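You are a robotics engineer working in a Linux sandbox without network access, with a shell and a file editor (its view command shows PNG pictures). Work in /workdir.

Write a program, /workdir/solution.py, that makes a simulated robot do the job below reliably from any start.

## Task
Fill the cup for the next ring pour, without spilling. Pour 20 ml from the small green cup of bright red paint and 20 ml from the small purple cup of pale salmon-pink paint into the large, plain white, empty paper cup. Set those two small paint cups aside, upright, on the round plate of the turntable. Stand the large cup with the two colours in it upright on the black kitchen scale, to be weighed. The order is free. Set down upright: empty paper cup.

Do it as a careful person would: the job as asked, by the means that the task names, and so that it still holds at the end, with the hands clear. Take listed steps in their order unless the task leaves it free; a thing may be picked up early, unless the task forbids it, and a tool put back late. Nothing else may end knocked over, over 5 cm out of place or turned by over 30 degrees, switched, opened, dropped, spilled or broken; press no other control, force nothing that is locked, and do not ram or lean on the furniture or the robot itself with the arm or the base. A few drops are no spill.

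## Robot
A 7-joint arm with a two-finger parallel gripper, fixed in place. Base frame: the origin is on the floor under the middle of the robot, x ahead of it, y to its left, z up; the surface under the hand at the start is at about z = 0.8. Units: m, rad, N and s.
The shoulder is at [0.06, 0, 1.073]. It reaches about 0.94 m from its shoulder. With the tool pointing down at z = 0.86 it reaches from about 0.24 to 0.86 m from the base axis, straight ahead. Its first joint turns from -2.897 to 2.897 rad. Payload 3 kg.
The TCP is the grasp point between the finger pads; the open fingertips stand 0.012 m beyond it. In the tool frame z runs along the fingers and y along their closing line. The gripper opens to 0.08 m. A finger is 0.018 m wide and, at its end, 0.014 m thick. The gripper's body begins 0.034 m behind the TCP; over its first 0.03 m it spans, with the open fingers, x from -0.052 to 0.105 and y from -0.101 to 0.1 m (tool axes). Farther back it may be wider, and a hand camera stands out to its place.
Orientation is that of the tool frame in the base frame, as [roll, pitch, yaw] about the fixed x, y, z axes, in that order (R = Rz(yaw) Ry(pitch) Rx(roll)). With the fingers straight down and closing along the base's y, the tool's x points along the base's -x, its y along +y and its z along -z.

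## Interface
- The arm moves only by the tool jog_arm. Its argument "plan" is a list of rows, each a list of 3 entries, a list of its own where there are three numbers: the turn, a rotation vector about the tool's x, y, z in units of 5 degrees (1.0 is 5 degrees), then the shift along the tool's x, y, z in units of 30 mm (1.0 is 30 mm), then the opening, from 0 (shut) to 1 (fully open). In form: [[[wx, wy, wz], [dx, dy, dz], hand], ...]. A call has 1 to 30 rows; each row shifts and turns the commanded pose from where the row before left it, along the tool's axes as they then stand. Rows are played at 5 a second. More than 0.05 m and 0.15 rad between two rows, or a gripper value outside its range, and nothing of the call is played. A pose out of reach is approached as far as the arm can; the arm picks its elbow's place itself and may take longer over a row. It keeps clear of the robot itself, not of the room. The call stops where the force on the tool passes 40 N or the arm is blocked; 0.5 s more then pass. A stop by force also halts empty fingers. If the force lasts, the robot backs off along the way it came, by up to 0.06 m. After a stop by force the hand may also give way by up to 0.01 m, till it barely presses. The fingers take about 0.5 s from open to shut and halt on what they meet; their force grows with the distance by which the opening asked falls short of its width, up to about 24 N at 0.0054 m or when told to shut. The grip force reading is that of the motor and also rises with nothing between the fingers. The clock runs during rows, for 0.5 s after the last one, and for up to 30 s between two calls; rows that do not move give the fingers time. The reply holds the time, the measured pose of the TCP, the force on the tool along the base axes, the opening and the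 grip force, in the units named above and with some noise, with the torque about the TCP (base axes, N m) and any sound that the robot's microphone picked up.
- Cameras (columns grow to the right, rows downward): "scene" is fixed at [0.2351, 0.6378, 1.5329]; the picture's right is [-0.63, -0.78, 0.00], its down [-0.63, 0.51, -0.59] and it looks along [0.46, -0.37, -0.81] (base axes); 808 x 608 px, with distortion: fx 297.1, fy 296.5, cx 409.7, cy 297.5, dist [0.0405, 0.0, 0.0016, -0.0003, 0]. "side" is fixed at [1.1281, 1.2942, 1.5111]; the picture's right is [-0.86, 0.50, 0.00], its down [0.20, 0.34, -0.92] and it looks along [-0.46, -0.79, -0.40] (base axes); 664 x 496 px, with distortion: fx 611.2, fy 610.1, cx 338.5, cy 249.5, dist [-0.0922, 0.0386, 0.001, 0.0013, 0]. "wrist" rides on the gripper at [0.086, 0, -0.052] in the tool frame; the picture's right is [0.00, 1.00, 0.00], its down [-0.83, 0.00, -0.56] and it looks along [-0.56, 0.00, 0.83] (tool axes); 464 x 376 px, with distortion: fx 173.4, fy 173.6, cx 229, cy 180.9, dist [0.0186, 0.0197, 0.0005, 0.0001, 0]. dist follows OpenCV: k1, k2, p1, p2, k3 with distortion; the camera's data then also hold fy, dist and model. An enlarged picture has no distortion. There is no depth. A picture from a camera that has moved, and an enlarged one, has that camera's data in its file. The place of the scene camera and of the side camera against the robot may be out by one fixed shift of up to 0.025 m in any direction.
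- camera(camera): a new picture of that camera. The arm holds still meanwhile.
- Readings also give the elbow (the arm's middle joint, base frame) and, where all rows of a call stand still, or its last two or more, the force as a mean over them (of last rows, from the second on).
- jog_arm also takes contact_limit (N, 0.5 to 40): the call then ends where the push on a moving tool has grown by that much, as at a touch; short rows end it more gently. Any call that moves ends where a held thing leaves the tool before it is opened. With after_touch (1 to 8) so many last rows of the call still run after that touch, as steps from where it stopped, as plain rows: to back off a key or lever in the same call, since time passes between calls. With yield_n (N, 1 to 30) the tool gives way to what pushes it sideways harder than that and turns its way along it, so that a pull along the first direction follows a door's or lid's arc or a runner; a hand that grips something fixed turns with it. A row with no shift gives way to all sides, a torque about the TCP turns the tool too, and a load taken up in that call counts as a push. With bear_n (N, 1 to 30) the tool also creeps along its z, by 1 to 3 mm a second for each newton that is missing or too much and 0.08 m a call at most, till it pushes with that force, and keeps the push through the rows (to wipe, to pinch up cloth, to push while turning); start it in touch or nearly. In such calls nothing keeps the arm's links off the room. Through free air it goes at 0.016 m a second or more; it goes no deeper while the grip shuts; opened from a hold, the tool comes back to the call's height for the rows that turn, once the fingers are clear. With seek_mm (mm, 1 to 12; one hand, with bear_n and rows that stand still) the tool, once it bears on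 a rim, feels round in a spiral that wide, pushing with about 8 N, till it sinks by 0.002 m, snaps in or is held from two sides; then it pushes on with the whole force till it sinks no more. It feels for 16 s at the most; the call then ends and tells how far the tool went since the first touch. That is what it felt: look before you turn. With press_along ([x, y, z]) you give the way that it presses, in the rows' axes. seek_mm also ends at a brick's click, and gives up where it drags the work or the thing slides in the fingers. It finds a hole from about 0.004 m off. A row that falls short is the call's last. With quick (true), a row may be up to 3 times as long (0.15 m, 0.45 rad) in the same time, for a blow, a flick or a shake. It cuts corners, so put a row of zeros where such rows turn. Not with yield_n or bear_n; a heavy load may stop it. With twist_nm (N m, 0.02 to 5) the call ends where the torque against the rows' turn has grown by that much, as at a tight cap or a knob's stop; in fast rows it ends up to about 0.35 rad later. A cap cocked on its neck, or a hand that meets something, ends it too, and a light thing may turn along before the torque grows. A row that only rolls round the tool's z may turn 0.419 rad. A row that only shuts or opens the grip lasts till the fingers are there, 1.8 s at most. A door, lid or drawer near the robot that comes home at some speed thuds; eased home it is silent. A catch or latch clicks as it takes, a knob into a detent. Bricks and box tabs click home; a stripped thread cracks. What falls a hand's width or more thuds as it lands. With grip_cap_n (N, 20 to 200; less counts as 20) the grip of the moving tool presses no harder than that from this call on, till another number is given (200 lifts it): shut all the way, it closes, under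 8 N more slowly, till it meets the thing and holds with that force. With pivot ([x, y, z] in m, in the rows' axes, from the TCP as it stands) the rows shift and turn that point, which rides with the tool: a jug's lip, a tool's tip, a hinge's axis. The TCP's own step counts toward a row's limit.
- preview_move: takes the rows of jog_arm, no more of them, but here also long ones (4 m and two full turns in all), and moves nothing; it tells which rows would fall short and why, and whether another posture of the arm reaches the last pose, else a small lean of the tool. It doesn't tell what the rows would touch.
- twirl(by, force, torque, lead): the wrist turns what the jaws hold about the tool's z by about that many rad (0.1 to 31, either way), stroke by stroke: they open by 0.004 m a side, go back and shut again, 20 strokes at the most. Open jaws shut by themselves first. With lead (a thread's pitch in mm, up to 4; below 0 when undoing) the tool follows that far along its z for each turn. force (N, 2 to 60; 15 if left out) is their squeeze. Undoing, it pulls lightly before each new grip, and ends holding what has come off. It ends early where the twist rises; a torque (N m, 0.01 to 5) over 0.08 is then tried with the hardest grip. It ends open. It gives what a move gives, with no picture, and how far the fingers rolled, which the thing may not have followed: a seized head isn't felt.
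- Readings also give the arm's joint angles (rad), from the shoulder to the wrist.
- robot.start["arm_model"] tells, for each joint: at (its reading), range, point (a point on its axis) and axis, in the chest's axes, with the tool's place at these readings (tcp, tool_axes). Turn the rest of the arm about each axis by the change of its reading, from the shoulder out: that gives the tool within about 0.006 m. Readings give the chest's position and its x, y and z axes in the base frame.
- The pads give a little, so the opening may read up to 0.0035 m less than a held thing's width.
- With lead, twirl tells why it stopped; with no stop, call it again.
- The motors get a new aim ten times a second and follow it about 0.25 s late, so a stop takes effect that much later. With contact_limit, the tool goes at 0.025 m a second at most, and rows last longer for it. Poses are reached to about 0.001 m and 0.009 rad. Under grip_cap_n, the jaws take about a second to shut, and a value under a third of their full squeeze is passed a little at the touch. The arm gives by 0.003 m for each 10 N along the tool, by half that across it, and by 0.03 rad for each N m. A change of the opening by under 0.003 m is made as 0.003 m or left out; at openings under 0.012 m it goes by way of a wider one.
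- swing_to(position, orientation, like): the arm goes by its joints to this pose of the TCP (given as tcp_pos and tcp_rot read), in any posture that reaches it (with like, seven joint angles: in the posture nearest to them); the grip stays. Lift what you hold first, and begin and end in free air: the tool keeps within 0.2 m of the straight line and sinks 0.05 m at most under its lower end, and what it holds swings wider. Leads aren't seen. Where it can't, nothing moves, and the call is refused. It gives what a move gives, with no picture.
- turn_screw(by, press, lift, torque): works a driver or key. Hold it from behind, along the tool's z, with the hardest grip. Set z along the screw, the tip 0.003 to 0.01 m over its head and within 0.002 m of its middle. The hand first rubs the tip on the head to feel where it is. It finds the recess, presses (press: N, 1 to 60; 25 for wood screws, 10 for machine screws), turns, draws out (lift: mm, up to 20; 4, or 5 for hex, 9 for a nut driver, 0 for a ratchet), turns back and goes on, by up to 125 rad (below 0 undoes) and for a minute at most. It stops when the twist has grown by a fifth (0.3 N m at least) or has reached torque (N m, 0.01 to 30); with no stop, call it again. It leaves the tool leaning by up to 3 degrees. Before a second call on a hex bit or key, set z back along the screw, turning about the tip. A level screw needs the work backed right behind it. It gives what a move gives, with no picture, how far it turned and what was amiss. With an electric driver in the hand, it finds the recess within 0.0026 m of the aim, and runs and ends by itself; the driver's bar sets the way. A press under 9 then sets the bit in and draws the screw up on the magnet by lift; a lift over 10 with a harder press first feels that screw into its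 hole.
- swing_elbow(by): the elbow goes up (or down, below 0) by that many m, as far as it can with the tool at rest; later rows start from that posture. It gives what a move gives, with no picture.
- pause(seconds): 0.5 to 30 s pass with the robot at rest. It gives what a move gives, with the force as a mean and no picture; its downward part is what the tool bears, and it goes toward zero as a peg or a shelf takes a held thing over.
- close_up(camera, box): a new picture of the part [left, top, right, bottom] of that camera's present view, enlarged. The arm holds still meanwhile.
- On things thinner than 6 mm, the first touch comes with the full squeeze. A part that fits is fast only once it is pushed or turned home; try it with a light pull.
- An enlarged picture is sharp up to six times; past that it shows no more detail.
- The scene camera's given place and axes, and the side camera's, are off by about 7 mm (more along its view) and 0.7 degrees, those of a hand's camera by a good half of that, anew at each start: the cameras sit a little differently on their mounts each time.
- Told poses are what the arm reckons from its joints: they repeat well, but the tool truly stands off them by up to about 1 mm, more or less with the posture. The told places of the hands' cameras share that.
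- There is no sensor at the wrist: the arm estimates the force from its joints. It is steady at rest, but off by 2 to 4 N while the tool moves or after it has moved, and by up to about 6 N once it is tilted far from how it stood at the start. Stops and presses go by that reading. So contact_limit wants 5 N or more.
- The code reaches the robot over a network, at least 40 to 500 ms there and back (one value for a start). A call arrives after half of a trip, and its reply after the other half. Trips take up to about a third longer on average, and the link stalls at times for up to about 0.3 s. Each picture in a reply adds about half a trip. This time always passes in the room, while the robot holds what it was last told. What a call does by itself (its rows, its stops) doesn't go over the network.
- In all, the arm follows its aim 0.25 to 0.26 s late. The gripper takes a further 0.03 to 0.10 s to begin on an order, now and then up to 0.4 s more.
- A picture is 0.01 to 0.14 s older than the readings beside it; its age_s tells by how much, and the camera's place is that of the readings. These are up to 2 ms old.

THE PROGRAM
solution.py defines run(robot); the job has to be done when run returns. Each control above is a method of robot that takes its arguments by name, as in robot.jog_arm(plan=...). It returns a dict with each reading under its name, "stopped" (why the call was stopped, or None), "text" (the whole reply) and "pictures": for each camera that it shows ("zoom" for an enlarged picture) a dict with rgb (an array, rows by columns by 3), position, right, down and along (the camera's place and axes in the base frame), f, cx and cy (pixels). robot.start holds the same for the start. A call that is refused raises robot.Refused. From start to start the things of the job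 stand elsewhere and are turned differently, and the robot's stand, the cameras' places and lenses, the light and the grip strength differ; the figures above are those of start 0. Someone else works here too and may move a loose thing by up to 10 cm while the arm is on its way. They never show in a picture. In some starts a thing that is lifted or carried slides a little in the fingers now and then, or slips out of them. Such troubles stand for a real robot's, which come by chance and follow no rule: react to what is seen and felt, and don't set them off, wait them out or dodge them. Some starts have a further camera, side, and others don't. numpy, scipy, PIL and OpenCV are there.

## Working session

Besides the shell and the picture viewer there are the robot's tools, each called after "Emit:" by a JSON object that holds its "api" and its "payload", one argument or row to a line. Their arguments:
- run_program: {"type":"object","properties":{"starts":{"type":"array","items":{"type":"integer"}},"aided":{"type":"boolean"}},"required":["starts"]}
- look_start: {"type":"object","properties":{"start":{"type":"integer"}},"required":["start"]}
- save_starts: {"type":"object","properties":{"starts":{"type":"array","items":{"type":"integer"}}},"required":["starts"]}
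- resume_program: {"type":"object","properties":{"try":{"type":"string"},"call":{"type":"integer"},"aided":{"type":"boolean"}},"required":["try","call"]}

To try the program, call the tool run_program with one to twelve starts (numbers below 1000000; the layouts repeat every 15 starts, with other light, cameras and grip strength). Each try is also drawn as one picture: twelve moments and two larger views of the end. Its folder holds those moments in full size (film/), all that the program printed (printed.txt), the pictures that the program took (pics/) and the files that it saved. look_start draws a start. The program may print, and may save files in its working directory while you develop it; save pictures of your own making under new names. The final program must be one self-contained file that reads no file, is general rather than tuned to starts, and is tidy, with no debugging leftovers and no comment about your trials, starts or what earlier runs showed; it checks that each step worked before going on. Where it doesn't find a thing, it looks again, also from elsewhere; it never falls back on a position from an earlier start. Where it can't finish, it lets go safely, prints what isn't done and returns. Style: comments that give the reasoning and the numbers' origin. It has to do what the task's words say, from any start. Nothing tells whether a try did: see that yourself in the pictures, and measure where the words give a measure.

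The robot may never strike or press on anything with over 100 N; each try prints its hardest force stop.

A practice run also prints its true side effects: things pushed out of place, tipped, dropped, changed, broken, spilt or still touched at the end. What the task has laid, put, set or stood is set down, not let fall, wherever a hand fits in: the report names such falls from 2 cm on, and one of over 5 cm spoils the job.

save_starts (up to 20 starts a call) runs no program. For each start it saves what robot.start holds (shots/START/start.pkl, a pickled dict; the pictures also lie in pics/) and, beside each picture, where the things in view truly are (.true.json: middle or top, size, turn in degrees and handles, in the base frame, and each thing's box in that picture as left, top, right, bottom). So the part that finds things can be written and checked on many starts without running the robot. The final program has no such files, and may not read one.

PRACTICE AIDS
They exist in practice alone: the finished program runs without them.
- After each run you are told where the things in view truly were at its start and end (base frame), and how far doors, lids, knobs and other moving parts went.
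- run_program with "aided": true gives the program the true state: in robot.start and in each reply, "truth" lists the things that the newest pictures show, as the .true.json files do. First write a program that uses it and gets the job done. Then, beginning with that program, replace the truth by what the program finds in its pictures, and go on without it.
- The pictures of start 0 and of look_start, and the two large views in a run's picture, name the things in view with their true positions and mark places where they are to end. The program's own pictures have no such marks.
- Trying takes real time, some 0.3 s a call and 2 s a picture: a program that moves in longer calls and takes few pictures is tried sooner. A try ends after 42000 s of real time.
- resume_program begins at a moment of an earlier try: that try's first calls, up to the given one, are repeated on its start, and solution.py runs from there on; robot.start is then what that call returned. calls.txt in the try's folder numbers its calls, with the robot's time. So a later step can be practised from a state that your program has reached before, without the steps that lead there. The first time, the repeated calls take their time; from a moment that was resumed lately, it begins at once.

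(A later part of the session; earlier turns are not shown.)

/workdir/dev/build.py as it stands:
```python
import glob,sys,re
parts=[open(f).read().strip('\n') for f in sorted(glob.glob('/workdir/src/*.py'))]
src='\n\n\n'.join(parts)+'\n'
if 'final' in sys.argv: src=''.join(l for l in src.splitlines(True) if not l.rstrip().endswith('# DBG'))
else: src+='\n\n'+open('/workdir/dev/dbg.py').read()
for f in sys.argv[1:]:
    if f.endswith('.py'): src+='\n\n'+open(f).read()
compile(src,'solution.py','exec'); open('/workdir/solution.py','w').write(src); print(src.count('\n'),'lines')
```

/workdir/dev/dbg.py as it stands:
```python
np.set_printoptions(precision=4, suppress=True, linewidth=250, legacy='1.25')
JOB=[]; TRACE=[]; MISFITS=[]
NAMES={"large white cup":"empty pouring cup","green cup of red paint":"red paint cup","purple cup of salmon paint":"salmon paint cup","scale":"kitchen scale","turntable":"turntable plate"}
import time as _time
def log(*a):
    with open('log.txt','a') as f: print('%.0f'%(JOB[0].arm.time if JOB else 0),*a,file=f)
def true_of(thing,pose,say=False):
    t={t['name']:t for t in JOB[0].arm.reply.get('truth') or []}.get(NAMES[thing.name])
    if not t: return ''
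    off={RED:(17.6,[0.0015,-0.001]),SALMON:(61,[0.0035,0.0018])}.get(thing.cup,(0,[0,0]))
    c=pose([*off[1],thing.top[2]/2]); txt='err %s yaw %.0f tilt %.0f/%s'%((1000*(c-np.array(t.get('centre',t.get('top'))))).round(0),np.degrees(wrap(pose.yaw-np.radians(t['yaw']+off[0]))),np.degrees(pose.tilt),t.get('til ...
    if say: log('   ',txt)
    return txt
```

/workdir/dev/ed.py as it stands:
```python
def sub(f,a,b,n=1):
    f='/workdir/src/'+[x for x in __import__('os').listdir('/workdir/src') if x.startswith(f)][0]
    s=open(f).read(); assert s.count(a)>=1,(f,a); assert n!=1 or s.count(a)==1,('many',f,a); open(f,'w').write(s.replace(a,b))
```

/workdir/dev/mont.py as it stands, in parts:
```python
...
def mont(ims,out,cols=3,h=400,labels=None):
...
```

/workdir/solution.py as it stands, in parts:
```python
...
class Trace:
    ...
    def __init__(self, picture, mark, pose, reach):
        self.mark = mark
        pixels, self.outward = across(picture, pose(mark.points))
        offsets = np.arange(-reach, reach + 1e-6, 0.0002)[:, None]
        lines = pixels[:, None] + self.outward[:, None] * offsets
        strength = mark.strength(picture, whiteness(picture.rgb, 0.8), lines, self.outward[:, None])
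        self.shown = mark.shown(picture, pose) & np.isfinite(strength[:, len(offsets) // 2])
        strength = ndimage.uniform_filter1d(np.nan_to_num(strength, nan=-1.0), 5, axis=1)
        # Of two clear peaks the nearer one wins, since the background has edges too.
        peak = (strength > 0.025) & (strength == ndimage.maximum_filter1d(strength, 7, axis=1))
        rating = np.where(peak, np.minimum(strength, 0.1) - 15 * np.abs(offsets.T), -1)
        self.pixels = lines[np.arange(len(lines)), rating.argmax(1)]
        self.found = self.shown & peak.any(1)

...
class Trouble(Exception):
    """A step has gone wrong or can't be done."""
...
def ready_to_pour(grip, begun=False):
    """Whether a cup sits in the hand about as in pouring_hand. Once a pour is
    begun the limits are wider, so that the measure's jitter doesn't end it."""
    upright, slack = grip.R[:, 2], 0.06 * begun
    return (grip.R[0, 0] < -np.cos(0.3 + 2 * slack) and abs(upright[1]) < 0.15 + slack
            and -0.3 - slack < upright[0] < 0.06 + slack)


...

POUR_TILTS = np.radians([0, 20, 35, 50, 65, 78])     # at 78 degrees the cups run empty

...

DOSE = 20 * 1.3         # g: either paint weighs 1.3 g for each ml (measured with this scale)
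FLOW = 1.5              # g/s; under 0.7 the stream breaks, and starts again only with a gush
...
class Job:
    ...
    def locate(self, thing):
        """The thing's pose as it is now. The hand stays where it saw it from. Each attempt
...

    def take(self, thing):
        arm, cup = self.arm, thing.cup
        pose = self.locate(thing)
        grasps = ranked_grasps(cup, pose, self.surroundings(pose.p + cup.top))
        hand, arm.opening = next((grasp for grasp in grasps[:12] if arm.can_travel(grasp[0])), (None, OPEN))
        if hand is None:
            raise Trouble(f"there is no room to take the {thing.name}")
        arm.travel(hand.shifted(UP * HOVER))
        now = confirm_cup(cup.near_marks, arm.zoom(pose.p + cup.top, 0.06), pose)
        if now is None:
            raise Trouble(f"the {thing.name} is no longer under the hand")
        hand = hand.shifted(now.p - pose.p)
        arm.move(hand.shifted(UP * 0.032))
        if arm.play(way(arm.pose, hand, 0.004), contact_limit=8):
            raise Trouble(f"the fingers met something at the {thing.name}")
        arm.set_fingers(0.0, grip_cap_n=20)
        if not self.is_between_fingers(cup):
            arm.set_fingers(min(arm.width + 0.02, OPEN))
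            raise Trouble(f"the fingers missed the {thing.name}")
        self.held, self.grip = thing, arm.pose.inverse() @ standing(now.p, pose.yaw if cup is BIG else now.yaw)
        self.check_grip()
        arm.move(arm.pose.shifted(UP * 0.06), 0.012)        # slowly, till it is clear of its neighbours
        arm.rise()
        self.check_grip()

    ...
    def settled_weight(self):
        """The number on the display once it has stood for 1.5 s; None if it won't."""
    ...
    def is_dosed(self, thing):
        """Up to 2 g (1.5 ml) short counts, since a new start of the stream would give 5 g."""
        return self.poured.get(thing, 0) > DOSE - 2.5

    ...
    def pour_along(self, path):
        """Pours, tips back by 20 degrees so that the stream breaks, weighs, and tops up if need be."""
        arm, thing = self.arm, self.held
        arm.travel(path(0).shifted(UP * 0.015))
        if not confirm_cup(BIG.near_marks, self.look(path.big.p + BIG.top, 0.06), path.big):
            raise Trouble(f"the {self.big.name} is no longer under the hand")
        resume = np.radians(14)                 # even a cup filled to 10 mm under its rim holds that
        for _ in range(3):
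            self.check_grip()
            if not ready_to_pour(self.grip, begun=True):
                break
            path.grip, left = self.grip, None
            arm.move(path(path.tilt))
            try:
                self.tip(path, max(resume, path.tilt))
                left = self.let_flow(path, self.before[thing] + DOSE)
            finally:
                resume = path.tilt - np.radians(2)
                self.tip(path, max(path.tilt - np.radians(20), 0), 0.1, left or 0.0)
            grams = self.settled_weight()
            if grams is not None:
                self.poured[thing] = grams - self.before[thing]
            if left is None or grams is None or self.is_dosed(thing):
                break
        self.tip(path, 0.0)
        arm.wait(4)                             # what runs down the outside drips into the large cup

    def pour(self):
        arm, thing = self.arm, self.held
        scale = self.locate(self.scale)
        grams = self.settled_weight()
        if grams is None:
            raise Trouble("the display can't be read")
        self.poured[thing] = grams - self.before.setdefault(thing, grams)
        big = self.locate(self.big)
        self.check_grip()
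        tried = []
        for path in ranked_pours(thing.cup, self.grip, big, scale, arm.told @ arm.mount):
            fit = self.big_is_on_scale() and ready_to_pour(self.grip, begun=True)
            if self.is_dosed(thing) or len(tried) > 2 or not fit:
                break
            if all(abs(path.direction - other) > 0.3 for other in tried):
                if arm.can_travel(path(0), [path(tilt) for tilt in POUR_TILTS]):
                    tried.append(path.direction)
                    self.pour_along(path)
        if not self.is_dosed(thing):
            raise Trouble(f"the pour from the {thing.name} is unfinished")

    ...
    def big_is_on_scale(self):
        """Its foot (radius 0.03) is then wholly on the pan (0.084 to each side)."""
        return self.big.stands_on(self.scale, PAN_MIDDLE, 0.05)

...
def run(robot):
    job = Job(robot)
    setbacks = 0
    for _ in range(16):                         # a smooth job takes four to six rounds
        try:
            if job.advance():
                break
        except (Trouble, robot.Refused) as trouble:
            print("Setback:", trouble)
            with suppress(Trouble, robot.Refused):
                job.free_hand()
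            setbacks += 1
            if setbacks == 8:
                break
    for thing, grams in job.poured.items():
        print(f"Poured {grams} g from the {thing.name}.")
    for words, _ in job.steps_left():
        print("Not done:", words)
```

```bash
cd /workdir && python3 - <<'EOF'
exec(open('/workdir/dev/ed.py').read())
sub('20','''        self.mark = mark
''','')
sub('80','''        grams = self.settled_weight()
        if grams is None:
            raise Trouble("the display can't be read")
        self.poured[thing] = grams - self.before.setdefault(thing, grams)
        big = self.locate(self.big)
''','''        grams = self.settled_weight()
        big = self.locate(self.big)
        if grams is None or not self.big_is_on_scale():
            raise Trouble(f"the {self.big.name} can't be weighed")
        self.poured[thing] = grams - self.before.setdefault(thing, grams)
''')
sub('80','''            fit = self.big_is_on_scale() and ready_to_pour(self.grip, begun=True)
            if self.is_dosed(thing) or len(tried) > 2 or not fit:
''','''            if self.is_dosed(thing) or len(tried) > 2 or not ready_to_pour(self.grip, begun=True):
''')
sub('80','''    setbacks = 0
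''','''    troubles = (Trouble, robot.Refused, ValueError, cv2.error)      # the last two: a fit with nothing to fit to
    setbacks = 0
''')
sub('80','''        except (Trouble, robot.Refused) as trouble:''','''        except troubles as trouble:''')
sub('80','''            with suppress(Trouble, robot.Refused):''','''            with suppress(*troubles):''')
sub('80','''# g: either paint weighs 1.3 g for each ml (measured with this scale)''','''# g: either paint weighs 1.3 g for each ml (a known volume against the scale)''')
sub('80','''    def pour(self):
''','''    def pour(self):
        """Pours the held cup's dose. If the display gets hidden, it goes on from another side."""
''')
sub('80','''    def take(self, thing):
''','''    def take(self, thing):
        """Finds the cup, looks once more from just above it, grips it lightly and lifts it."""
''')
sub('70','# at 78 degrees the cups run empty','# at about 78 degrees the cups run empty')
EOF
python3 dev/build.py final && python3 dev/lint.py && md5sum solution.py && sed -n '/^    def pour(self)/,$p' solution.py
```

```text
1427 lines
unused defs []
unused names ['ABOVE_RIM', 'PAST_MIDDLE', 'WAYS', '_', 'total']
unused attrs []
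undefined []
local unused match {'total'}
long []
fe1f25b4f7651eaa2c1022f39a12aeb0  solution.py
    def pour(self):
        """Pours the held cup's dose. If the display gets hidden, it goes on from another side."""
        arm, thing = self.arm, self.held
        scale = self.locate(self.scale)
        grams = self.settled_weight()
        big = self.locate(self.big)
        if grams is None or not self.big_is_on_scale():
            raise Trouble(f"the {self.big.name} can't be weighed")
        self.poured[thing] = grams - self.before.setdefault(thing, grams)
        self.check_grip()
        tried = []
        for path in ranked_pours(thing.cup, self.grip, big, scale, arm.told @ arm.mount):
            if self.is_dosed(thing) or len(tried) > 2 or not ready_to_pour(self.grip, begun=True):
                break
            if all(abs(path.direction - other) > 0.3 for other in tried):
                if arm.can_travel(path(0), [path(tilt) for tilt in POUR_TILTS]):
                    tried.append(path.direction)
                    self.pour_along(path)
        if not self.is_dosed(thing):
            raise Trouble(f"the pour from the {thing.name} is unfinished")

    # ---------------------------------------------------------- the whole

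    def big_is_on_scale(self):
        """Its foot (radius 0.03) is then wholly on the pan (0.084 to each side)."""
        return self.big.stands_on(self.scale, PAN_MIDDLE, 0.05)

    def is_on_plate(self, thing):
        return thing.stands_on(self.plate, np.zeros(3), PLATE_RADIUS - 0.03)

    def stand_big_cup(self):
        self.take(self.big)
        self.set_on_scale()

    def serve(self, thing):
        """Pours from a small cup and sets it aside. If the only grasp to be had is unfit
        for pouring, the cup is stood on the turntable so that the next one is fit."""
        self.take(thing)
        if not self.is_dosed(thing) and ready_to_pour(self.grip):
            self.pour()
        self.set_on_plate()

    def steps_left(self):
        """What the latest sightings leave to be done: (in words, the step that does it).
        The large cup goes first, since the scale under it is the measure for the paint."""
        steps = [] if self.big_is_on_scale() else [(f"standing the {self.big.name} on the scale", self.stand_big_cup)]
        for thing in (self.salmon, self.red):
            if not self.is_dosed(thing):
                steps.append((f"pouring 20 ml from the {thing.name}", partial(self.serve, thing)))
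            if not self.is_on_plate(thing):
                steps.append((f"setting the {thing.name} on the turntable", partial(self.serve, thing)))
        return steps

    def advance(self):
        """Does the next step. Once none is left it looks all over again, and gives True if that holds."""
        things = [self.plate, self.red, self.salmon, self.scale, self.big]
        if not self.calibrated:
            self.survey(things)
            self.calibrate()
        for thing in things:                    # nothing is lifted before its place to go is known
            if thing.pose is None and thing.level != TABLE:
                self.locate(thing)
        if self.steps_left():
            self.steps_left()[0][1]()
            return False
        for thing in things[1:]:
            self.locate(thing)
        return not self.steps_left()


def run(robot):
    job = Job(robot)
    troubles = (Trouble, robot.Refused, ValueError, cv2.error)      # the last two: a fit with nothing to fit to
    setbacks = 0
    for _ in range(16):                         # a smooth job takes four to six rounds
        try:
            if job.advance():
                break
        except troubles as trouble:
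            print("Setback:", trouble)
            with suppress(*troubles):
                job.free_hand()
            setbacks += 1
            if setbacks == 8:
                break
    for thing, grams in job.poured.items():
        print(f"Poured {grams} g from the {thing.name}.")
    for words, _ in job.steps_left():
        print("Not done:", words)
```

Emit:
{"api": "run_program", "payload": {
  "starts": [44,45,46,47,48,49,50,51,52,53,54,55]
}}

```text
start 44: the program ran to its end; ended at 391 s after 385 calls; force stops 0; side effects: none; picture: runs/022_start44/film.png
truly, at the start (base frame, m): red paint cup middle [0.811, 0.2, 0.827], turned -90.0 degrees; empty pouring cup middle [0.447, 0.229, 0.842], turned -144.0 degrees; turntable plate top [0.35, 0.58, 0.87], turned -90.0 degrees; salmon paint cup middle [0.711, 0.056, 0.827], turned -91.0 degrees; kitchen scale pan top [0.368, -0.05, 0.818], turned -90.0 degrees; kitchen scale middle [0.35, -0.05, 0.809], turned -90.0 degrees
truly, at the end (base frame, m): red paint cup middle [0.411, 0.548, 0.898], turned 42.0 degrees; empty pouring cup middle [0.384, -0.05, 0.86], turned -177.0 degrees; turntable plate top [0.35, 0.58, 0.87], turned -90.0 degrees; salmon paint cup middle [0.313, 0.522, 0.898], turned 34.0 degrees; kitchen scale pan top [0.368, -0.05, 0.818], turned -90.0 degrees; kitchen scale middle [0.35, -0.05, 0.809], turned -90.0 degrees; kitchen scale tare button middle [0.264, -0.105, 0.819], slid to -0.0 (shut 0.0, open 0.002)
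truly, parts that move: turntable turns from 0 (shut) to 360 (open) degrees: -0 at the start, -0.6 to -0 on the way, -0.1 at the end; kitchen scale tare button slides from 0 (shut) to 2 (open) mm: -0 at the start, -0 to -0 on the way, -0 at the end; airbrush trigger slides from 0 (shut) to 4 (open) mm: -0 at the start, -0 to -0 on the way, -0 at the end; torch gas knob turns from 0 (shut) to 120 (open) degrees: 0 at the start, 0 to 0 on the way, 0 at the end; second leg lock turns from 0 (shut) to 70 (open) degrees: -0 at the start, -0 to -0 on the way, -0 at the end; second tripod leg slides from 0 (shut) to 180 (open) mm: -0 at the start, -0 to -0 on the way, -0 at the end; torch ignition button slides from 0 (shut) to 5 (open) mm: -0 at the start, -0 to -0 on the way, -0 at the end
Poured 25 g from the purple cup of salmon paint.
Poured 25 g from the green cup of red paint.

start 45: the program ran to its end; ended at 419 s after 390 calls; force stops 0; side effects: none; picture: runs/022_start45/film.png
truly, at the start (base frame, m): red paint cup middle [0.912, 0.15, 0.827], turned -90.0 degrees; empty pouring cup middle [0.595, 0.201, 0.842], turned 87.0 degrees; turntable plate top [0.45, 0.53, 0.87], turned -90.0 degrees; salmon paint cup middle [0.603, 0.068, 0.827], turned -59.0 degrees; kitchen scale pan top [0.468, -0.1, 0.818], turned -90.0 degrees; turntable middle [0.45, 0.53, 0.866], turned to -0.0 degrees (shut 0.0, open 360.0)
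truly, at the end (base frame, m): red paint cup middle [0.512, 0.493, 0.898], turned 41.0 degrees; empty pouring cup middle [0.486, -0.1, 0.86], turned 71.0 degrees; turntable plate top [0.45, 0.53, 0.87], turned -90.0 degrees; salmon paint cup middle [0.412, 0.473, 0.898], turned 18.0 degrees; kitchen scale pan top [0.468, -0.1, 0.818], turned -90.0 degrees; kitchen scale middle [0.45, -0.1, 0.809], turned -90.0 degrees; kitchen scale tare button middle [0.364, -0.155, 0.819], slid to -0.0 (shut 0.0, open 0.002)
truly, parts that move: turntable turns from 0 (shut) to 360 (open) degrees: -0 at the start, -0.3 to 0.9 on the way, -0.3 at the end; kitchen scale tare button slides from 0 (shut) to 2 (open) mm: -0 at the start, -0 to -0 on the way, -0 at the end; torch gas knob turns from 0 (shut) to 120 (open) degrees: 0 at the start, 0 to 0 on the way, 0 at the end; second leg lock turns from 0 (shut) to 70 (open) degrees: -0 at the start, -0 to -0 on the way, -0 at the end; airbrush trigger slides from 0 (shut) to 4 (open) mm: -0 at the start, -0 to -0 on the way, -0 at the end; second tripod leg slides from 0 (shut) to 180 (open) mm: -0 at the start, -0 to -0 on the way, -0 at the end; torch ignition button slides from 0 (shut) to 5 (open) mm: -0 at the start, -0 to -0 on the way, -0 at the end
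Poured 26 g from the purple cup of salmon paint.
Poured 25 g from the green cup of red paint.

start 46: the program ran to its end; ended at 401 s after 403 calls; force stops 0; side effects: none; picture: runs/022_start46/film.png
truly, at the start (base frame, m): red paint cup middle [0.812, 0.25, 0.827], turned -90.0 degrees; empty pouring cup middle [0.476, 0.355, 0.842], turned -65.0 degrees; turntable plate top [0.35, 0.63, 0.87], turned -90.0 degrees; salmon paint cup middle [0.556, 0.177, 0.827], turned 157.0 degrees; kitchen scale pan top [0.368, 0.0, 0.818], turned -90.0 degrees; turntable middle [0.35, 0.63, 0.866], turned to -0.0 degrees (shut 0.0, open 360.0); turntable base middle [0.35, 0.63, 0.826], turned -90.0 degrees
truly, at the end (base frame, m): red paint cup middle [0.41, 0.598, 0.898], turned 42.0 degrees; empty pouring cup middle [0.383, -0.001, 0.86], turned -96.0 degrees; turntable plate top [0.35, 0.63, 0.87], turned -90.0 degrees; salmon paint cup middle [0.312, 0.574, 0.898], turned 33.0 degrees; kitchen scale pan top [0.368, 0.0, 0.818], turned -90.0 degrees; kitchen scale middle [0.35, 0.0, 0.809], turned -90.0 degrees; kitchen scale tare button middle [0.264, -0.055, 0.819], slid to -0.0 (shut 0.0, open 0.002)
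truly, parts that move: turntable turns from 0 (shut) to 360 (open) degrees: -0 at the start, -0.1 to -0 on the way, -0 at the end; kitchen scale tare button slides from 0 (shut) to 2 (open) mm: -0 at the start, -0 to -0 on the way, -0 at the end; airbrush trigger slides from 0 (shut) to 4 (open) mm: -0 at the start, -0 to -0 on the way, -0 at the end; torch gas knob turns from 0 (shut) to 120 (open) degrees: 0 at the start, 0 to 0 on the way, 0 at the end; second leg lock turns from 0 (shut) to 70 (open) degrees: -0 at the start, -0 to -0 on the way, -0 at the end; second tripod leg slides from 0 (shut) to 180 (open) mm: -0 at the start, -0 to -0 on the way, -0 at the end; torch ignition button slides from 0 (shut) to 5 (open) mm: -0 at the start, -0 to -0 on the way, -0 at the end; camcorder turns from 0 (shut) to -70 (open) degrees: 0.1 at the start, 0.1 to 0.1 on the way, 0.1 at the end
Poured 27 g from the purple cup of salmon paint.
Poured 26 g from the green cup of red paint.

start 47: the program ran to its end; ended at 444 s after 428 calls; force stops 0; side effects: none; picture: runs/022_start47/film.png
truly, at the start (base frame, m): red paint cup middle [0.844, 0.209, 0.827], turned -7.0 degrees; empty pouring cup middle [0.461, 0.149, 0.842], turned 162.0 degrees; turntable plate top [0.4, 0.63, 0.87], turned -90.0 degrees; salmon paint cup middle [0.591, 0.173, 0.827], turned -140.0 degrees; kitchen scale pan top [0.418, 0.0, 0.818], turned -90.0 degrees; turntable middle [0.4, 0.63, 0.866], turned to -0.0 degrees (shut 0.0, open 360.0); turntable base middle [0.4, 0.63, 0.826], turned -90.0 degrees
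truly, at the end (base frame, m): red paint cup middle [0.462, 0.595, 0.898], turned 38.0 degrees; empty pouring cup middle [0.435, -0.003, 0.86], turned 163.0 degrees; turntable plate top [0.4, 0.63, 0.87], turned -91.0 degrees; salmon paint cup middle [0.363, 0.571, 0.898], turned 18.0 degrees; kitchen scale pan top [0.418, 0.0, 0.818], turned -90.0 degrees; kitchen scale middle [0.4, 0.0, 0.809], turned -90.0 degrees; kitchen scale tare button middle [0.314, -0.055, 0.819], slid to -0.0 (shut 0.0, open 0.002)
truly, parts that move: turntable turns from 0 (shut) to 360 (open) degrees: -0 at the start, -0.6 to 0.1 on the way, -0.6 at the end; kitchen scale tare button slides from 0 (shut) to 2 (open) mm: -0 at the start, -0 to -0 on the way, -0 at the end; airbrush trigger slides from 0 (shut) to 4 (open) mm: -0 at the start, -0 to -0 on the way, -0 at the end; torch gas knob turns from 0 (shut) to 120 (open) degrees: 0 at the start, 0 to 0 on the way, 0 at the end; second leg lock turns from 0 (shut) to 70 (open) degrees: -0 at the start, -0 to -0 on the way, -0 at the end; second tripod leg slides from 0 (shut) to 180 (open) mm: -0 at the start, -0 to -0 on the way, -0 at the end; record button slides from 0 (shut) to 2 (open) mm: -0 at the start, -0 to -0 on the way, -0 at the end
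Setback: the large white cup is no longer under the hand
Poured 26 g from the purple cup of salmon paint.
Poured 26 g from the green cup of red paint.

start 48: the program ran to its end; ended at 454 s after 413 calls; force stops 0; side effects: none; picture: runs/022_start48/film.png
truly, at the start (base frame, m): red paint cup middle [0.861, 0.2, 0.827], turned -90.0 degrees; empty pouring cup middle [0.421, 0.206, 0.842], turned 160.0 degrees; turntable plate top [0.4, 0.58, 0.87], turned -90.0 degrees; salmon paint cup middle [0.606, 0.032, 0.827], turned -90.0 degrees; kitchen scale pan top [0.418, -0.05, 0.818], turned -90.0 degrees; turntable middle [0.4, 0.58, 0.866], turned to -0.0 degrees (shut 0.0, open 360.0); turntable base middle [0.4, 0.58, 0.826], turned -90.0 degrees
truly, at the end (base frame, m): red paint cup middle [0.462, 0.547, 0.898], turned 42.0 degrees; empty pouring cup middle [0.434, -0.051, 0.86], turned 131.0 degrees; turntable plate top [0.4, 0.58, 0.87], turned -90.0 degrees; salmon paint cup middle [0.365, 0.523, 0.898], turned 18.0 degrees; kitchen scale pan top [0.418, -0.05, 0.818], turned -90.0 degrees; kitchen scale middle [0.4, -0.05, 0.809], turned -90.0 degrees; kitchen scale tare button middle [0.314, -0.105, 0.819], slid to -0.0 (shut 0.0, open 0.002)
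truly, parts that move: turntable turns from 0 (shut) to 360 (open) degrees: -0 at the start, -0.1 to 0.3 on the way, 0.3 at the end; kitchen scale tare button slides from 0 (shut) to 2 (open) mm: -0 at the start, -0 to -0 on the way, -0 at the end; airbrush trigger slides from 0 (shut) to 4 (open) mm: -0 at the start, -0 to -0 on the way, -0 at the end; second leg lock turns from 0 (shut) to 70 (open) degrees: -0 at the start, -0 to -0 on the way, -0 at the end; torch gas knob turns from 0 (shut) to 120 (open) degrees: 0 at the start, 0 to 0 on the way, 0 at the end; second tripod leg slides from 0 (shut) to 180 (open) mm: -0 at the start, -0 to -0 on the way, -0 at the end; torch ignition button slides from 0 (shut) to 5 (open) mm: -0 at the start, -0 to -0 on the way, -0 at the end
Setback: the large white cup is no longer under the hand
Poured 26 g from the purple cup of salmon paint.
Poured 24 g from the green cup of red paint.

start 49: the program ran to its end; ended at 420 s after 400 calls; force stops 0; side effects: none; picture: runs/022_start49/film.png
truly, at the start (base frame, m): red paint cup middle [0.893, 0.159, 0.827], turned -112.0 degrees; empty pouring cup middle [0.341, 0.28, 0.842], turned -73.0 degrees; turntable plate top [0.45, 0.63, 0.87], turned -90.0 degrees; salmon paint cup middle [0.656, 0.232, 0.827], turned -93.0 degrees; kitchen scale pan top [0.468, 0.0, 0.818], turned -90.0 degrees; kitchen scale middle [0.45, 0.0, 0.809], turned -90.0 degrees; kitchen scale tare button middle [0.364, -0.055, 0.819], slid to -0.0 (shut 0.0, open 0.002); navy paint cup middle [0.732, 0.163, 0.827], turned -90.0 degrees
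truly, at the end (base frame, m): red paint cup middle [0.512, 0.596, 0.898], turned 42.0 degrees; empty pouring cup middle [0.484, 0.001, 0.86], turned -108.0 degrees; turntable plate top [0.45, 0.63, 0.87], turned -89.0 degrees; salmon paint cup middle [0.415, 0.571, 0.898], turned 19.0 degrees; kitchen scale pan top [0.468, 0.0, 0.818], turned -90.0 degrees; kitchen scale middle [0.45, 0.0, 0.809], turned -90.0 degrees; kitchen scale tare button middle [0.364, -0.055, 0.819], slid to -0.0 (shut 0.0, open 0.002)
truly, parts that move: kitchen scale tare button slides from 0 (shut) to 2 (open) mm: -0 at the start, -0 to -0 on the way, -0 at the end; turntable turns from 0 (shut) to 360 (open) degrees: -0 at the start, -0.5 to 0.9 on the way, 0.9 at the end; airbrush trigger slides from 0 (shut) to 4 (open) mm: -0 at the start, -0 to -0 on the way, -0 at the end; torch gas knob turns from 0 (shut) to 120 (open) degrees: 0 at the start, 0 to 0 on the way, 0 at the end; second leg lock turns from 0 (shut) to 70 (open) degrees: -0 at the start, -0 to -0 on the way, -0 at the end; second tripod leg slides from 0 (shut) to 180 (open) mm: -0 at the start, -0 to -0 on the way, -0 at the end; record button slides from 0 (shut) to 2 (open) mm: -0 at the start, -0 to -0 on the way, -0 at the end
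Poured 28 g from the purple cup of salmon paint.
Poured 25 g from the green cup of red paint.

start 50: the program ran to its end; ended at 387 s after 333 calls; force stops 0; side effects: none; picture: runs/022_start50/film.png
truly, at the start (base frame, m): red paint cup middle [0.846, 0.129, 0.827], turned -11.0 degrees; empty pouring cup middle [0.466, 0.198, 0.842], turned -151.0 degrees; turntable plate top [0.4, 0.53, 0.87], turned -90.0 degrees; salmon paint cup middle [0.635, -0.086, 0.827], turned -172.0 degrees; kitchen scale pan top [0.418, -0.1, 0.818], turned -90.0 degrees; kitchen scale middle [0.4, -0.1, 0.809], turned -90.0 degrees; kitchen scale tare button middle [0.314, -0.155, 0.819], slid to -0.0 (shut 0.0, open 0.002)
truly, at the end (base frame, m): red paint cup middle [0.463, 0.497, 0.898], turned 42.0 degrees; empty pouring cup middle [0.433, -0.101, 0.86], turned 178.0 degrees; turntable plate top [0.4, 0.53, 0.87], turned -90.0 degrees; salmon paint cup middle [0.365, 0.474, 0.898], turned 18.0 degrees; kitchen scale pan top [0.418, -0.1, 0.818], turned -90.0 degrees; kitchen scale middle [0.4, -0.1, 0.809], turned -90.0 degrees; kitchen scale tare button middle [0.314, -0.155, 0.819], slid to -0.0 (shut 0.0, open 0.002)
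truly, parts that move: kitchen scale tare button slides from 0 (shut) to 2 (open) mm: -0 at the start, -0 to -0 on the way, -0 at the end; turntable turns from 0 (shut) to 360 (open) degrees: -0 at the start, -0.4 to 0.4 on the way, -0.4 at the end; airbrush trigger slides from 0 (shut) to 4 (open) mm: -0 at the start, -0 to -0 on the way, -0 at the end; second leg lock turns from 0 (shut) to 70 (open) degrees: -0 at the start, -0 to -0 on the way, -0 at the end; second tripod leg slides from 0 (shut) to 180 (open) mm: -0 at the start, -0 to -0 on the way, -0 at the end; torch gas knob turns from 0 (shut) to 120 (open) degrees: 0 at the start, 0 to 0 on the way, 0 at the end; torch ignition button slides from 0 (shut) to 5 (open) mm: -0 at the start, -0 to -0 on the way, -0 at the end
Poured 27 g from the purple cup of salmon paint.
Poured 24 g from the green cup of red paint.

start 51: the program ran to its end; ended at 340 s after 345 calls; force stops 0; side effects: none; picture: runs/022_start51/film.png
truly, at the start (base frame, m): red paint cup middle [0.613, -0.261, 0.827], turned -141.0 degrees; empty pouring cup middle [0.325, -0.049, 0.842], turned 1.0 degrees; turntable plate top [0.693, 0.198, 0.87], turned -135.0 degrees; salmon paint cup middle [0.429, -0.356, 0.827], turned -130.0 degrees; kitchen scale pan top [0.26, -0.26, 0.818], turned -135.0 degrees; turntable middle [0.693, 0.198, 0.866], turned to -0.0 degrees (shut 0.0, open 360.0); turntable base middle [0.693, 0.198, 0.826], turned -135.0 degrees
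truly, at the end (base frame, m): red paint cup middle [0.73, 0.135, 0.898], turned 11.0 degrees; empty pouring cup middle [0.271, -0.271, 0.86], turned -13.0 degrees; turntable plate top [0.693, 0.198, 0.87], turned -136.0 degrees; salmon paint cup middle [0.625, 0.202, 0.898], turned -12.0 degrees; kitchen scale pan top [0.26, -0.26, 0.818], turned -135.0 degrees; kitchen scale middle [0.247, -0.247, 0.809], turned -135.0 degrees; kitchen scale tare button middle [0.148, -0.226, 0.819], slid to -0.0 (shut 0.0, open 0.002)
truly, parts that move: turntable turns from 0 (shut) to 360 (open) degrees: -0 at the start, -0.7 to 0.2 on the way, -0.7 at the end; kitchen scale tare button slides from 0 (shut) to 2 (open) mm: -0 at the start, -0 to -0 on the way, -0 at the end; airbrush trigger slides from 0 (shut) to 4 (open) mm: -0 at the start, -0 to -0 on the way, -0 at the end; second leg lock turns from 0 (shut) to 70 (open) degrees: -0 at the start, -0 to -0 on the way, -0 at the end; second tripod leg slides from 0 (shut) to 180 (open) mm: -0 at the start, -0 to -0 on the way, -0 at the end; torch gas knob turns from 0 (shut) to 120 (open) degrees: 0 at the start, 0 to 0 on the way, 0 at the end; torch ignition button slides from 0 (shut) to 5 (open) mm: -0 at the start, -0 to -0 on the way, -0 at the end
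Poured 26 g from the purple cup of salmon paint.
Poured 25 g from the green cup of red paint.

start 52: the program ran to its end; ended at 397 s after 390 calls; force stops 0; side effects: none; picture: runs/022_start52/film.png
truly, at the start (base frame, m): red paint cup middle [0.864, 0.082, 0.827], turned 178.0 degrees; empty pouring cup middle [0.29, 0.204, 0.842], turned -72.0 degrees; turntable plate top [0.4, 0.58, 0.87], turned -90.0 degrees; salmon paint cup middle [0.57, 0.101, 0.827], turned -62.0 degrees; kitchen scale pan top [0.418, -0.05, 0.818], turned -90.0 degrees; kitchen scale middle [0.4, -0.05, 0.809], turned -90.0 degrees; kitchen scale tare button middle [0.314, -0.105, 0.819], slid to -0.0 (shut 0.0, open 0.002); airbrush middle [0.61, -0.241, 0.806], turned 82.0 degrees; airbrush trigger middle [0.643, -0.234, 0.807], slid to -0.0 (shut 0.0, open 0.004)
truly, at the end (base frame, m): red paint cup middle [0.462, 0.546, 0.898], turned 42.0 degrees; empty pouring cup middle [0.433, -0.05, 0.86], turned -99.0 degrees; turntable plate top [0.4, 0.58, 0.87], turned -91.0 degrees; salmon paint cup middle [0.364, 0.523, 0.898], turned 18.0 degrees; kitchen scale pan top [0.418, -0.05, 0.818], turned -90.0 degrees; kitchen scale middle [0.4, -0.05, 0.809], turned -90.0 degrees; kitchen scale tare button middle [0.314, -0.105, 0.819], slid to -0.0 (shut 0.0, open 0.002)
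truly, parts that move: kitchen scale tare button slides from 0 (shut) to 2 (open) mm: -0 at the start, -0 to -0 on the way, -0 at the end; airbrush trigger slides from 0 (shut) to 4 (open) mm: -0 at the start, -0 to -0 on the way, -0 at the end; turntable turns from 0 (shut) to 360 (open) degrees: -0 at the start, -0.7 to -0 on the way, -0.6 at the end; torch gas knob turns from 0 (shut) to 120 (open) degrees: 0 at the start, 0 to 0 on the way, 0 at the end; second leg lock turns from 0 (shut) to 70 (open) degrees: -0 at the start, -0 to -0 on the way, -0 at the end; second tripod leg slides from 0 (shut) to 180 (open) mm: -0 at the start, -0 to -0 on the way, -0 at the end; torch ignition button slides from 0 (shut) to 5 (open) mm: -0 at the start, -0 to -0 on the way, -0 at the end; first tripod leg slides from 0 (shut) to 180 (open) mm: -0 at the start, -0 to -0 on the way, -0 at the end
Poured 25 g from the purple cup of salmon paint.
Poured 26 g from the green cup of red paint.

start 53: the program ran to its end; ended at 622 s after 409 calls; force stops 0; side effects: none; picture: runs/022_start53/film.png
truly, at the start (base frame, m): red paint cup middle [0.846, 0.121, 0.827], turned -173.0 degrees; empty pouring cup middle [0.574, 0.31, 0.842], turned 153.0 degrees; turntable plate top [0.4, 0.58, 0.87], turned -90.0 degrees; salmon paint cup middle [0.784, 0.052, 0.827], turned 91.0 degrees; kitchen scale pan top [0.418, -0.05, 0.818], turned -90.0 degrees; turntable middle [0.4, 0.58, 0.866], turned to -0.0 degrees (shut 0.0, open 360.0); turntable base middle [0.4, 0.58, 0.826], turned -90.0 degrees
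truly, at the end (base frame, m): red paint cup middle [0.462, 0.547, 0.898], turned 57.0 degrees; empty pouring cup middle [0.435, -0.049, 0.86], turned 124.0 degrees; turntable plate top [0.4, 0.58, 0.87], turned -89.0 degrees; salmon paint cup middle [0.361, 0.521, 0.898], turned 29.0 degrees; kitchen scale pan top [0.418, -0.05, 0.818], turned -90.0 degrees; kitchen scale middle [0.4, -0.05, 0.809], turned -90.0 degrees; kitchen scale tare button middle [0.314, -0.105, 0.819], slid to -0.0 (shut 0.0, open 0.002)
truly, parts that move: turntable turns from 0 (shut) to 360 (open) degrees: -0 at the start, -0 to 0.6 on the way, 0.6 at the end; kitchen scale tare button slides from 0 (shut) to 2 (open) mm: -0 at the start, -0 to -0 on the way, -0 at the end; airbrush trigger slides from 0 (shut) to 4 (open) mm: -0 at the start, -0 to -0 on the way, -0 at the end; torch gas knob turns from 0 (shut) to 120 (open) degrees: 0 at the start, 0 to 0 on the way, 0 at the end; torch ignition button slides from 0 (shut) to 5 (open) mm: -0 at the start, -0 to -0 on the way, -0 at the end; hair dryer switch slides from 0 (shut) to 14 (open) mm: -0 at the start, -0 to -0 on the way, -0 at the end; second leg lock turns from 0 (shut) to 70 (open) degrees: -0 at the start, -0 to -0 on the way, -0 at the end; second tripod leg slides from 0 (shut) to 180 (open) mm: -0 at the start, -0 to -0 on the way, -0 at the end
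Poured 26 g from the purple cup of salmon paint.
Poured 25 g from the green cup of red paint.

start 54: the program ran to its end; ended at 367 s after 347 calls; force stops 0; side effects: none; picture: runs/022_start54/film.png
truly, at the start (base frame, m): red paint cup middle [0.791, 0.15, 0.827], turned 154.0 degrees; empty pouring cup middle [0.261, 0.345, 0.842], turned 16.0 degrees; turntable plate top [0.35, 0.63, 0.87], turned -90.0 degrees; salmon paint cup middle [0.541, 0.041, 0.827], turned -159.0 degrees; kitchen scale pan top [0.368, 0.0, 0.818], turned -90.0 degrees; airbrush trigger middle [0.593, -0.185, 0.807], slid to -0.0 (shut 0.0, open 0.004); airbrush middle [0.56, -0.191, 0.806], turned 82.0 degrees; kitchen scale middle [0.35, 0.0, 0.809], turned -90.0 degrees; navy paint cup middle [0.632, 0.163, 0.827], turned -90.0 degrees; wet painting middle [0.768, -0.079, 0.826], turned -96.0 degrees; rose paint cup middle [0.711, 0.176, 0.827], turned -90.0 degrees; kitchen scale tare button middle [0.264, -0.055, 0.819], slid to -0.0 (shut 0.0, open 0.002)
truly, at the end (base frame, m): red paint cup middle [0.413, 0.596, 0.898], turned 42.0 degrees; empty pouring cup middle [0.383, 0.0, 0.86], turned -29.0 degrees; turntable plate top [0.35, 0.63, 0.87], turned -90.0 degrees; salmon paint cup middle [0.314, 0.571, 0.898], turned 32.0 degrees; kitchen scale pan top [0.368, 0.0, 0.818], turned -90.0 degrees; kitchen scale middle [0.35, 0.0, 0.809], turned -90.0 degrees; kitchen scale tare button middle [0.264, -0.055, 0.819], slid to -0.0 (shut 0.0, open 0.002)
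truly, parts that move: airbrush trigger slides from 0 (shut) to 4 (open) mm: -0 at the start, -0 to -0 on the way, -0 at the end; kitchen scale tare button slides from 0 (shut) to 2 (open) mm: -0 at the start, -0 to -0 on the way, -0 at the end; turntable turns from 0 (shut) to 360 (open) degrees: -0 at the start, -0.3 to -0 on the way, -0.3 at the end; second leg lock turns from 0 (shut) to 70 (open) degrees: -0 at the start, -0 to -0 on the way, -0 at the end; second tripod leg slides from 0 (shut) to 180 (open) mm: -0 at the start, -0 to -0 on the way, -0 at the end; torch gas knob turns from 0 (shut) to 120 (open) degrees: 0 at the start, 0 to 0 on the way, 0 at the end; torch ignition button slides from 0 (shut) to 5 (open) mm: -0 at the start, -0 to -0 on the way, -0 at the end
Poured 26 g from the purple cup of salmon paint.
Poured 25 g from the green cup of red paint.

start 55: the program ran to its end; ended at 371 s after 346 calls; force stops 0; side effects: none; picture: runs/022_start55/film.png
truly, at the start (base frame, m): red paint cup middle [0.81, 0.068, 0.827], turned -108.0 degrees; empty pouring cup middle [0.631, 0.309, 0.842], turned 107.0 degrees; turntable plate top [0.35, 0.58, 0.87], turned -90.0 degrees; salmon paint cup middle [0.549, 0.137, 0.827], turned -156.0 degrees; kitchen scale pan top [0.368, -0.05, 0.818], turned -90.0 degrees; turntable middle [0.35, 0.58, 0.866], turned to -0.0 degrees (shut 0.0, open 360.0); turntable base middle [0.35, 0.58, 0.826], turned -90.0 degrees
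truly, at the end (base frame, m): red paint cup middle [0.414, 0.549, 0.898], turned 50.0 degrees; empty pouring cup middle [0.384, -0.05, 0.86], turned 83.0 degrees; turntable plate top [0.35, 0.58, 0.87], turned -91.0 degrees; salmon paint cup middle [0.315, 0.524, 0.898], turned 16.0 degrees; kitchen scale pan top [0.368, -0.05, 0.818], turned -90.0 degrees; kitchen scale middle [0.35, -0.05, 0.809], turned -90.0 degrees; kitchen scale tare button middle [0.264, -0.105, 0.819], slid to -0.0 (shut 0.0, open 0.002)
truly, parts that move: turntable turns from 0 (shut) to 360 (open) degrees: -0 at the start, -0.9 to -0 on the way, -0.9 at the end; kitchen scale tare button slides from 0 (shut) to 2 (open) mm: -0 at the start, -0 to -0 on the way, -0 at the end; airbrush trigger slides from 0 (shut) to 4 (open) mm: -0 at the start, -0 to -0 on the way, -0 at the end; torch gas knob turns from 0 (shut) to 120 (open) degrees: 0 at the start, 0 to 0 on the way, 0 at the end; torch ignition button slides from 0 (shut) to 5 (open) mm: -0 at the start, -0 to -0 on the way, -0 at the end; second leg lock turns from 0 (shut) to 70 (open) degrees: -0 at the start, -0 to -0 on the way, -0 at the end; second tripod leg slides from 0 (shut) to 180 (open) mm: -0 at the start, -0 to -0 on the way, -0 at the end; first tripod leg slides from 0 (shut) to 180 (open) mm: -0 at the start, -0 to -0 on the way, -0 at the end
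Poured 26 g from the purple cup of salmon paint.
Poured 26 g from the green cup of red paint.
```

```bash
cd /workdir && cat > v/t.py <<'EOF'
import sys,glob,cv2,numpy as np
sys.path.insert(0,'/workdir/dev'); from mont import mont
ims=[];lab=[]
for s in range(44,56):
    f=sorted(glob.glob(f'/workdir/runs/022_start{s}/pics/*_zoom.png'))[-4:]
    for x in (f[0],f[1],f[2]): ims.append(cv2.resize(cv2.imread(x),(270,220))); lab.append(f'{s}')
mont(ims,'/workdir/v/a.png',6,220,lab)
EOF
python3 v/t.py; md5sum solution.py runs/022_start44/solution.py
```

```text
fe1f25b4f7651eaa2c1022f39a12aeb0  solution.py
fe1f25b4f7651eaa2c1022f39a12aeb0  runs/022_start44/solution.py
```

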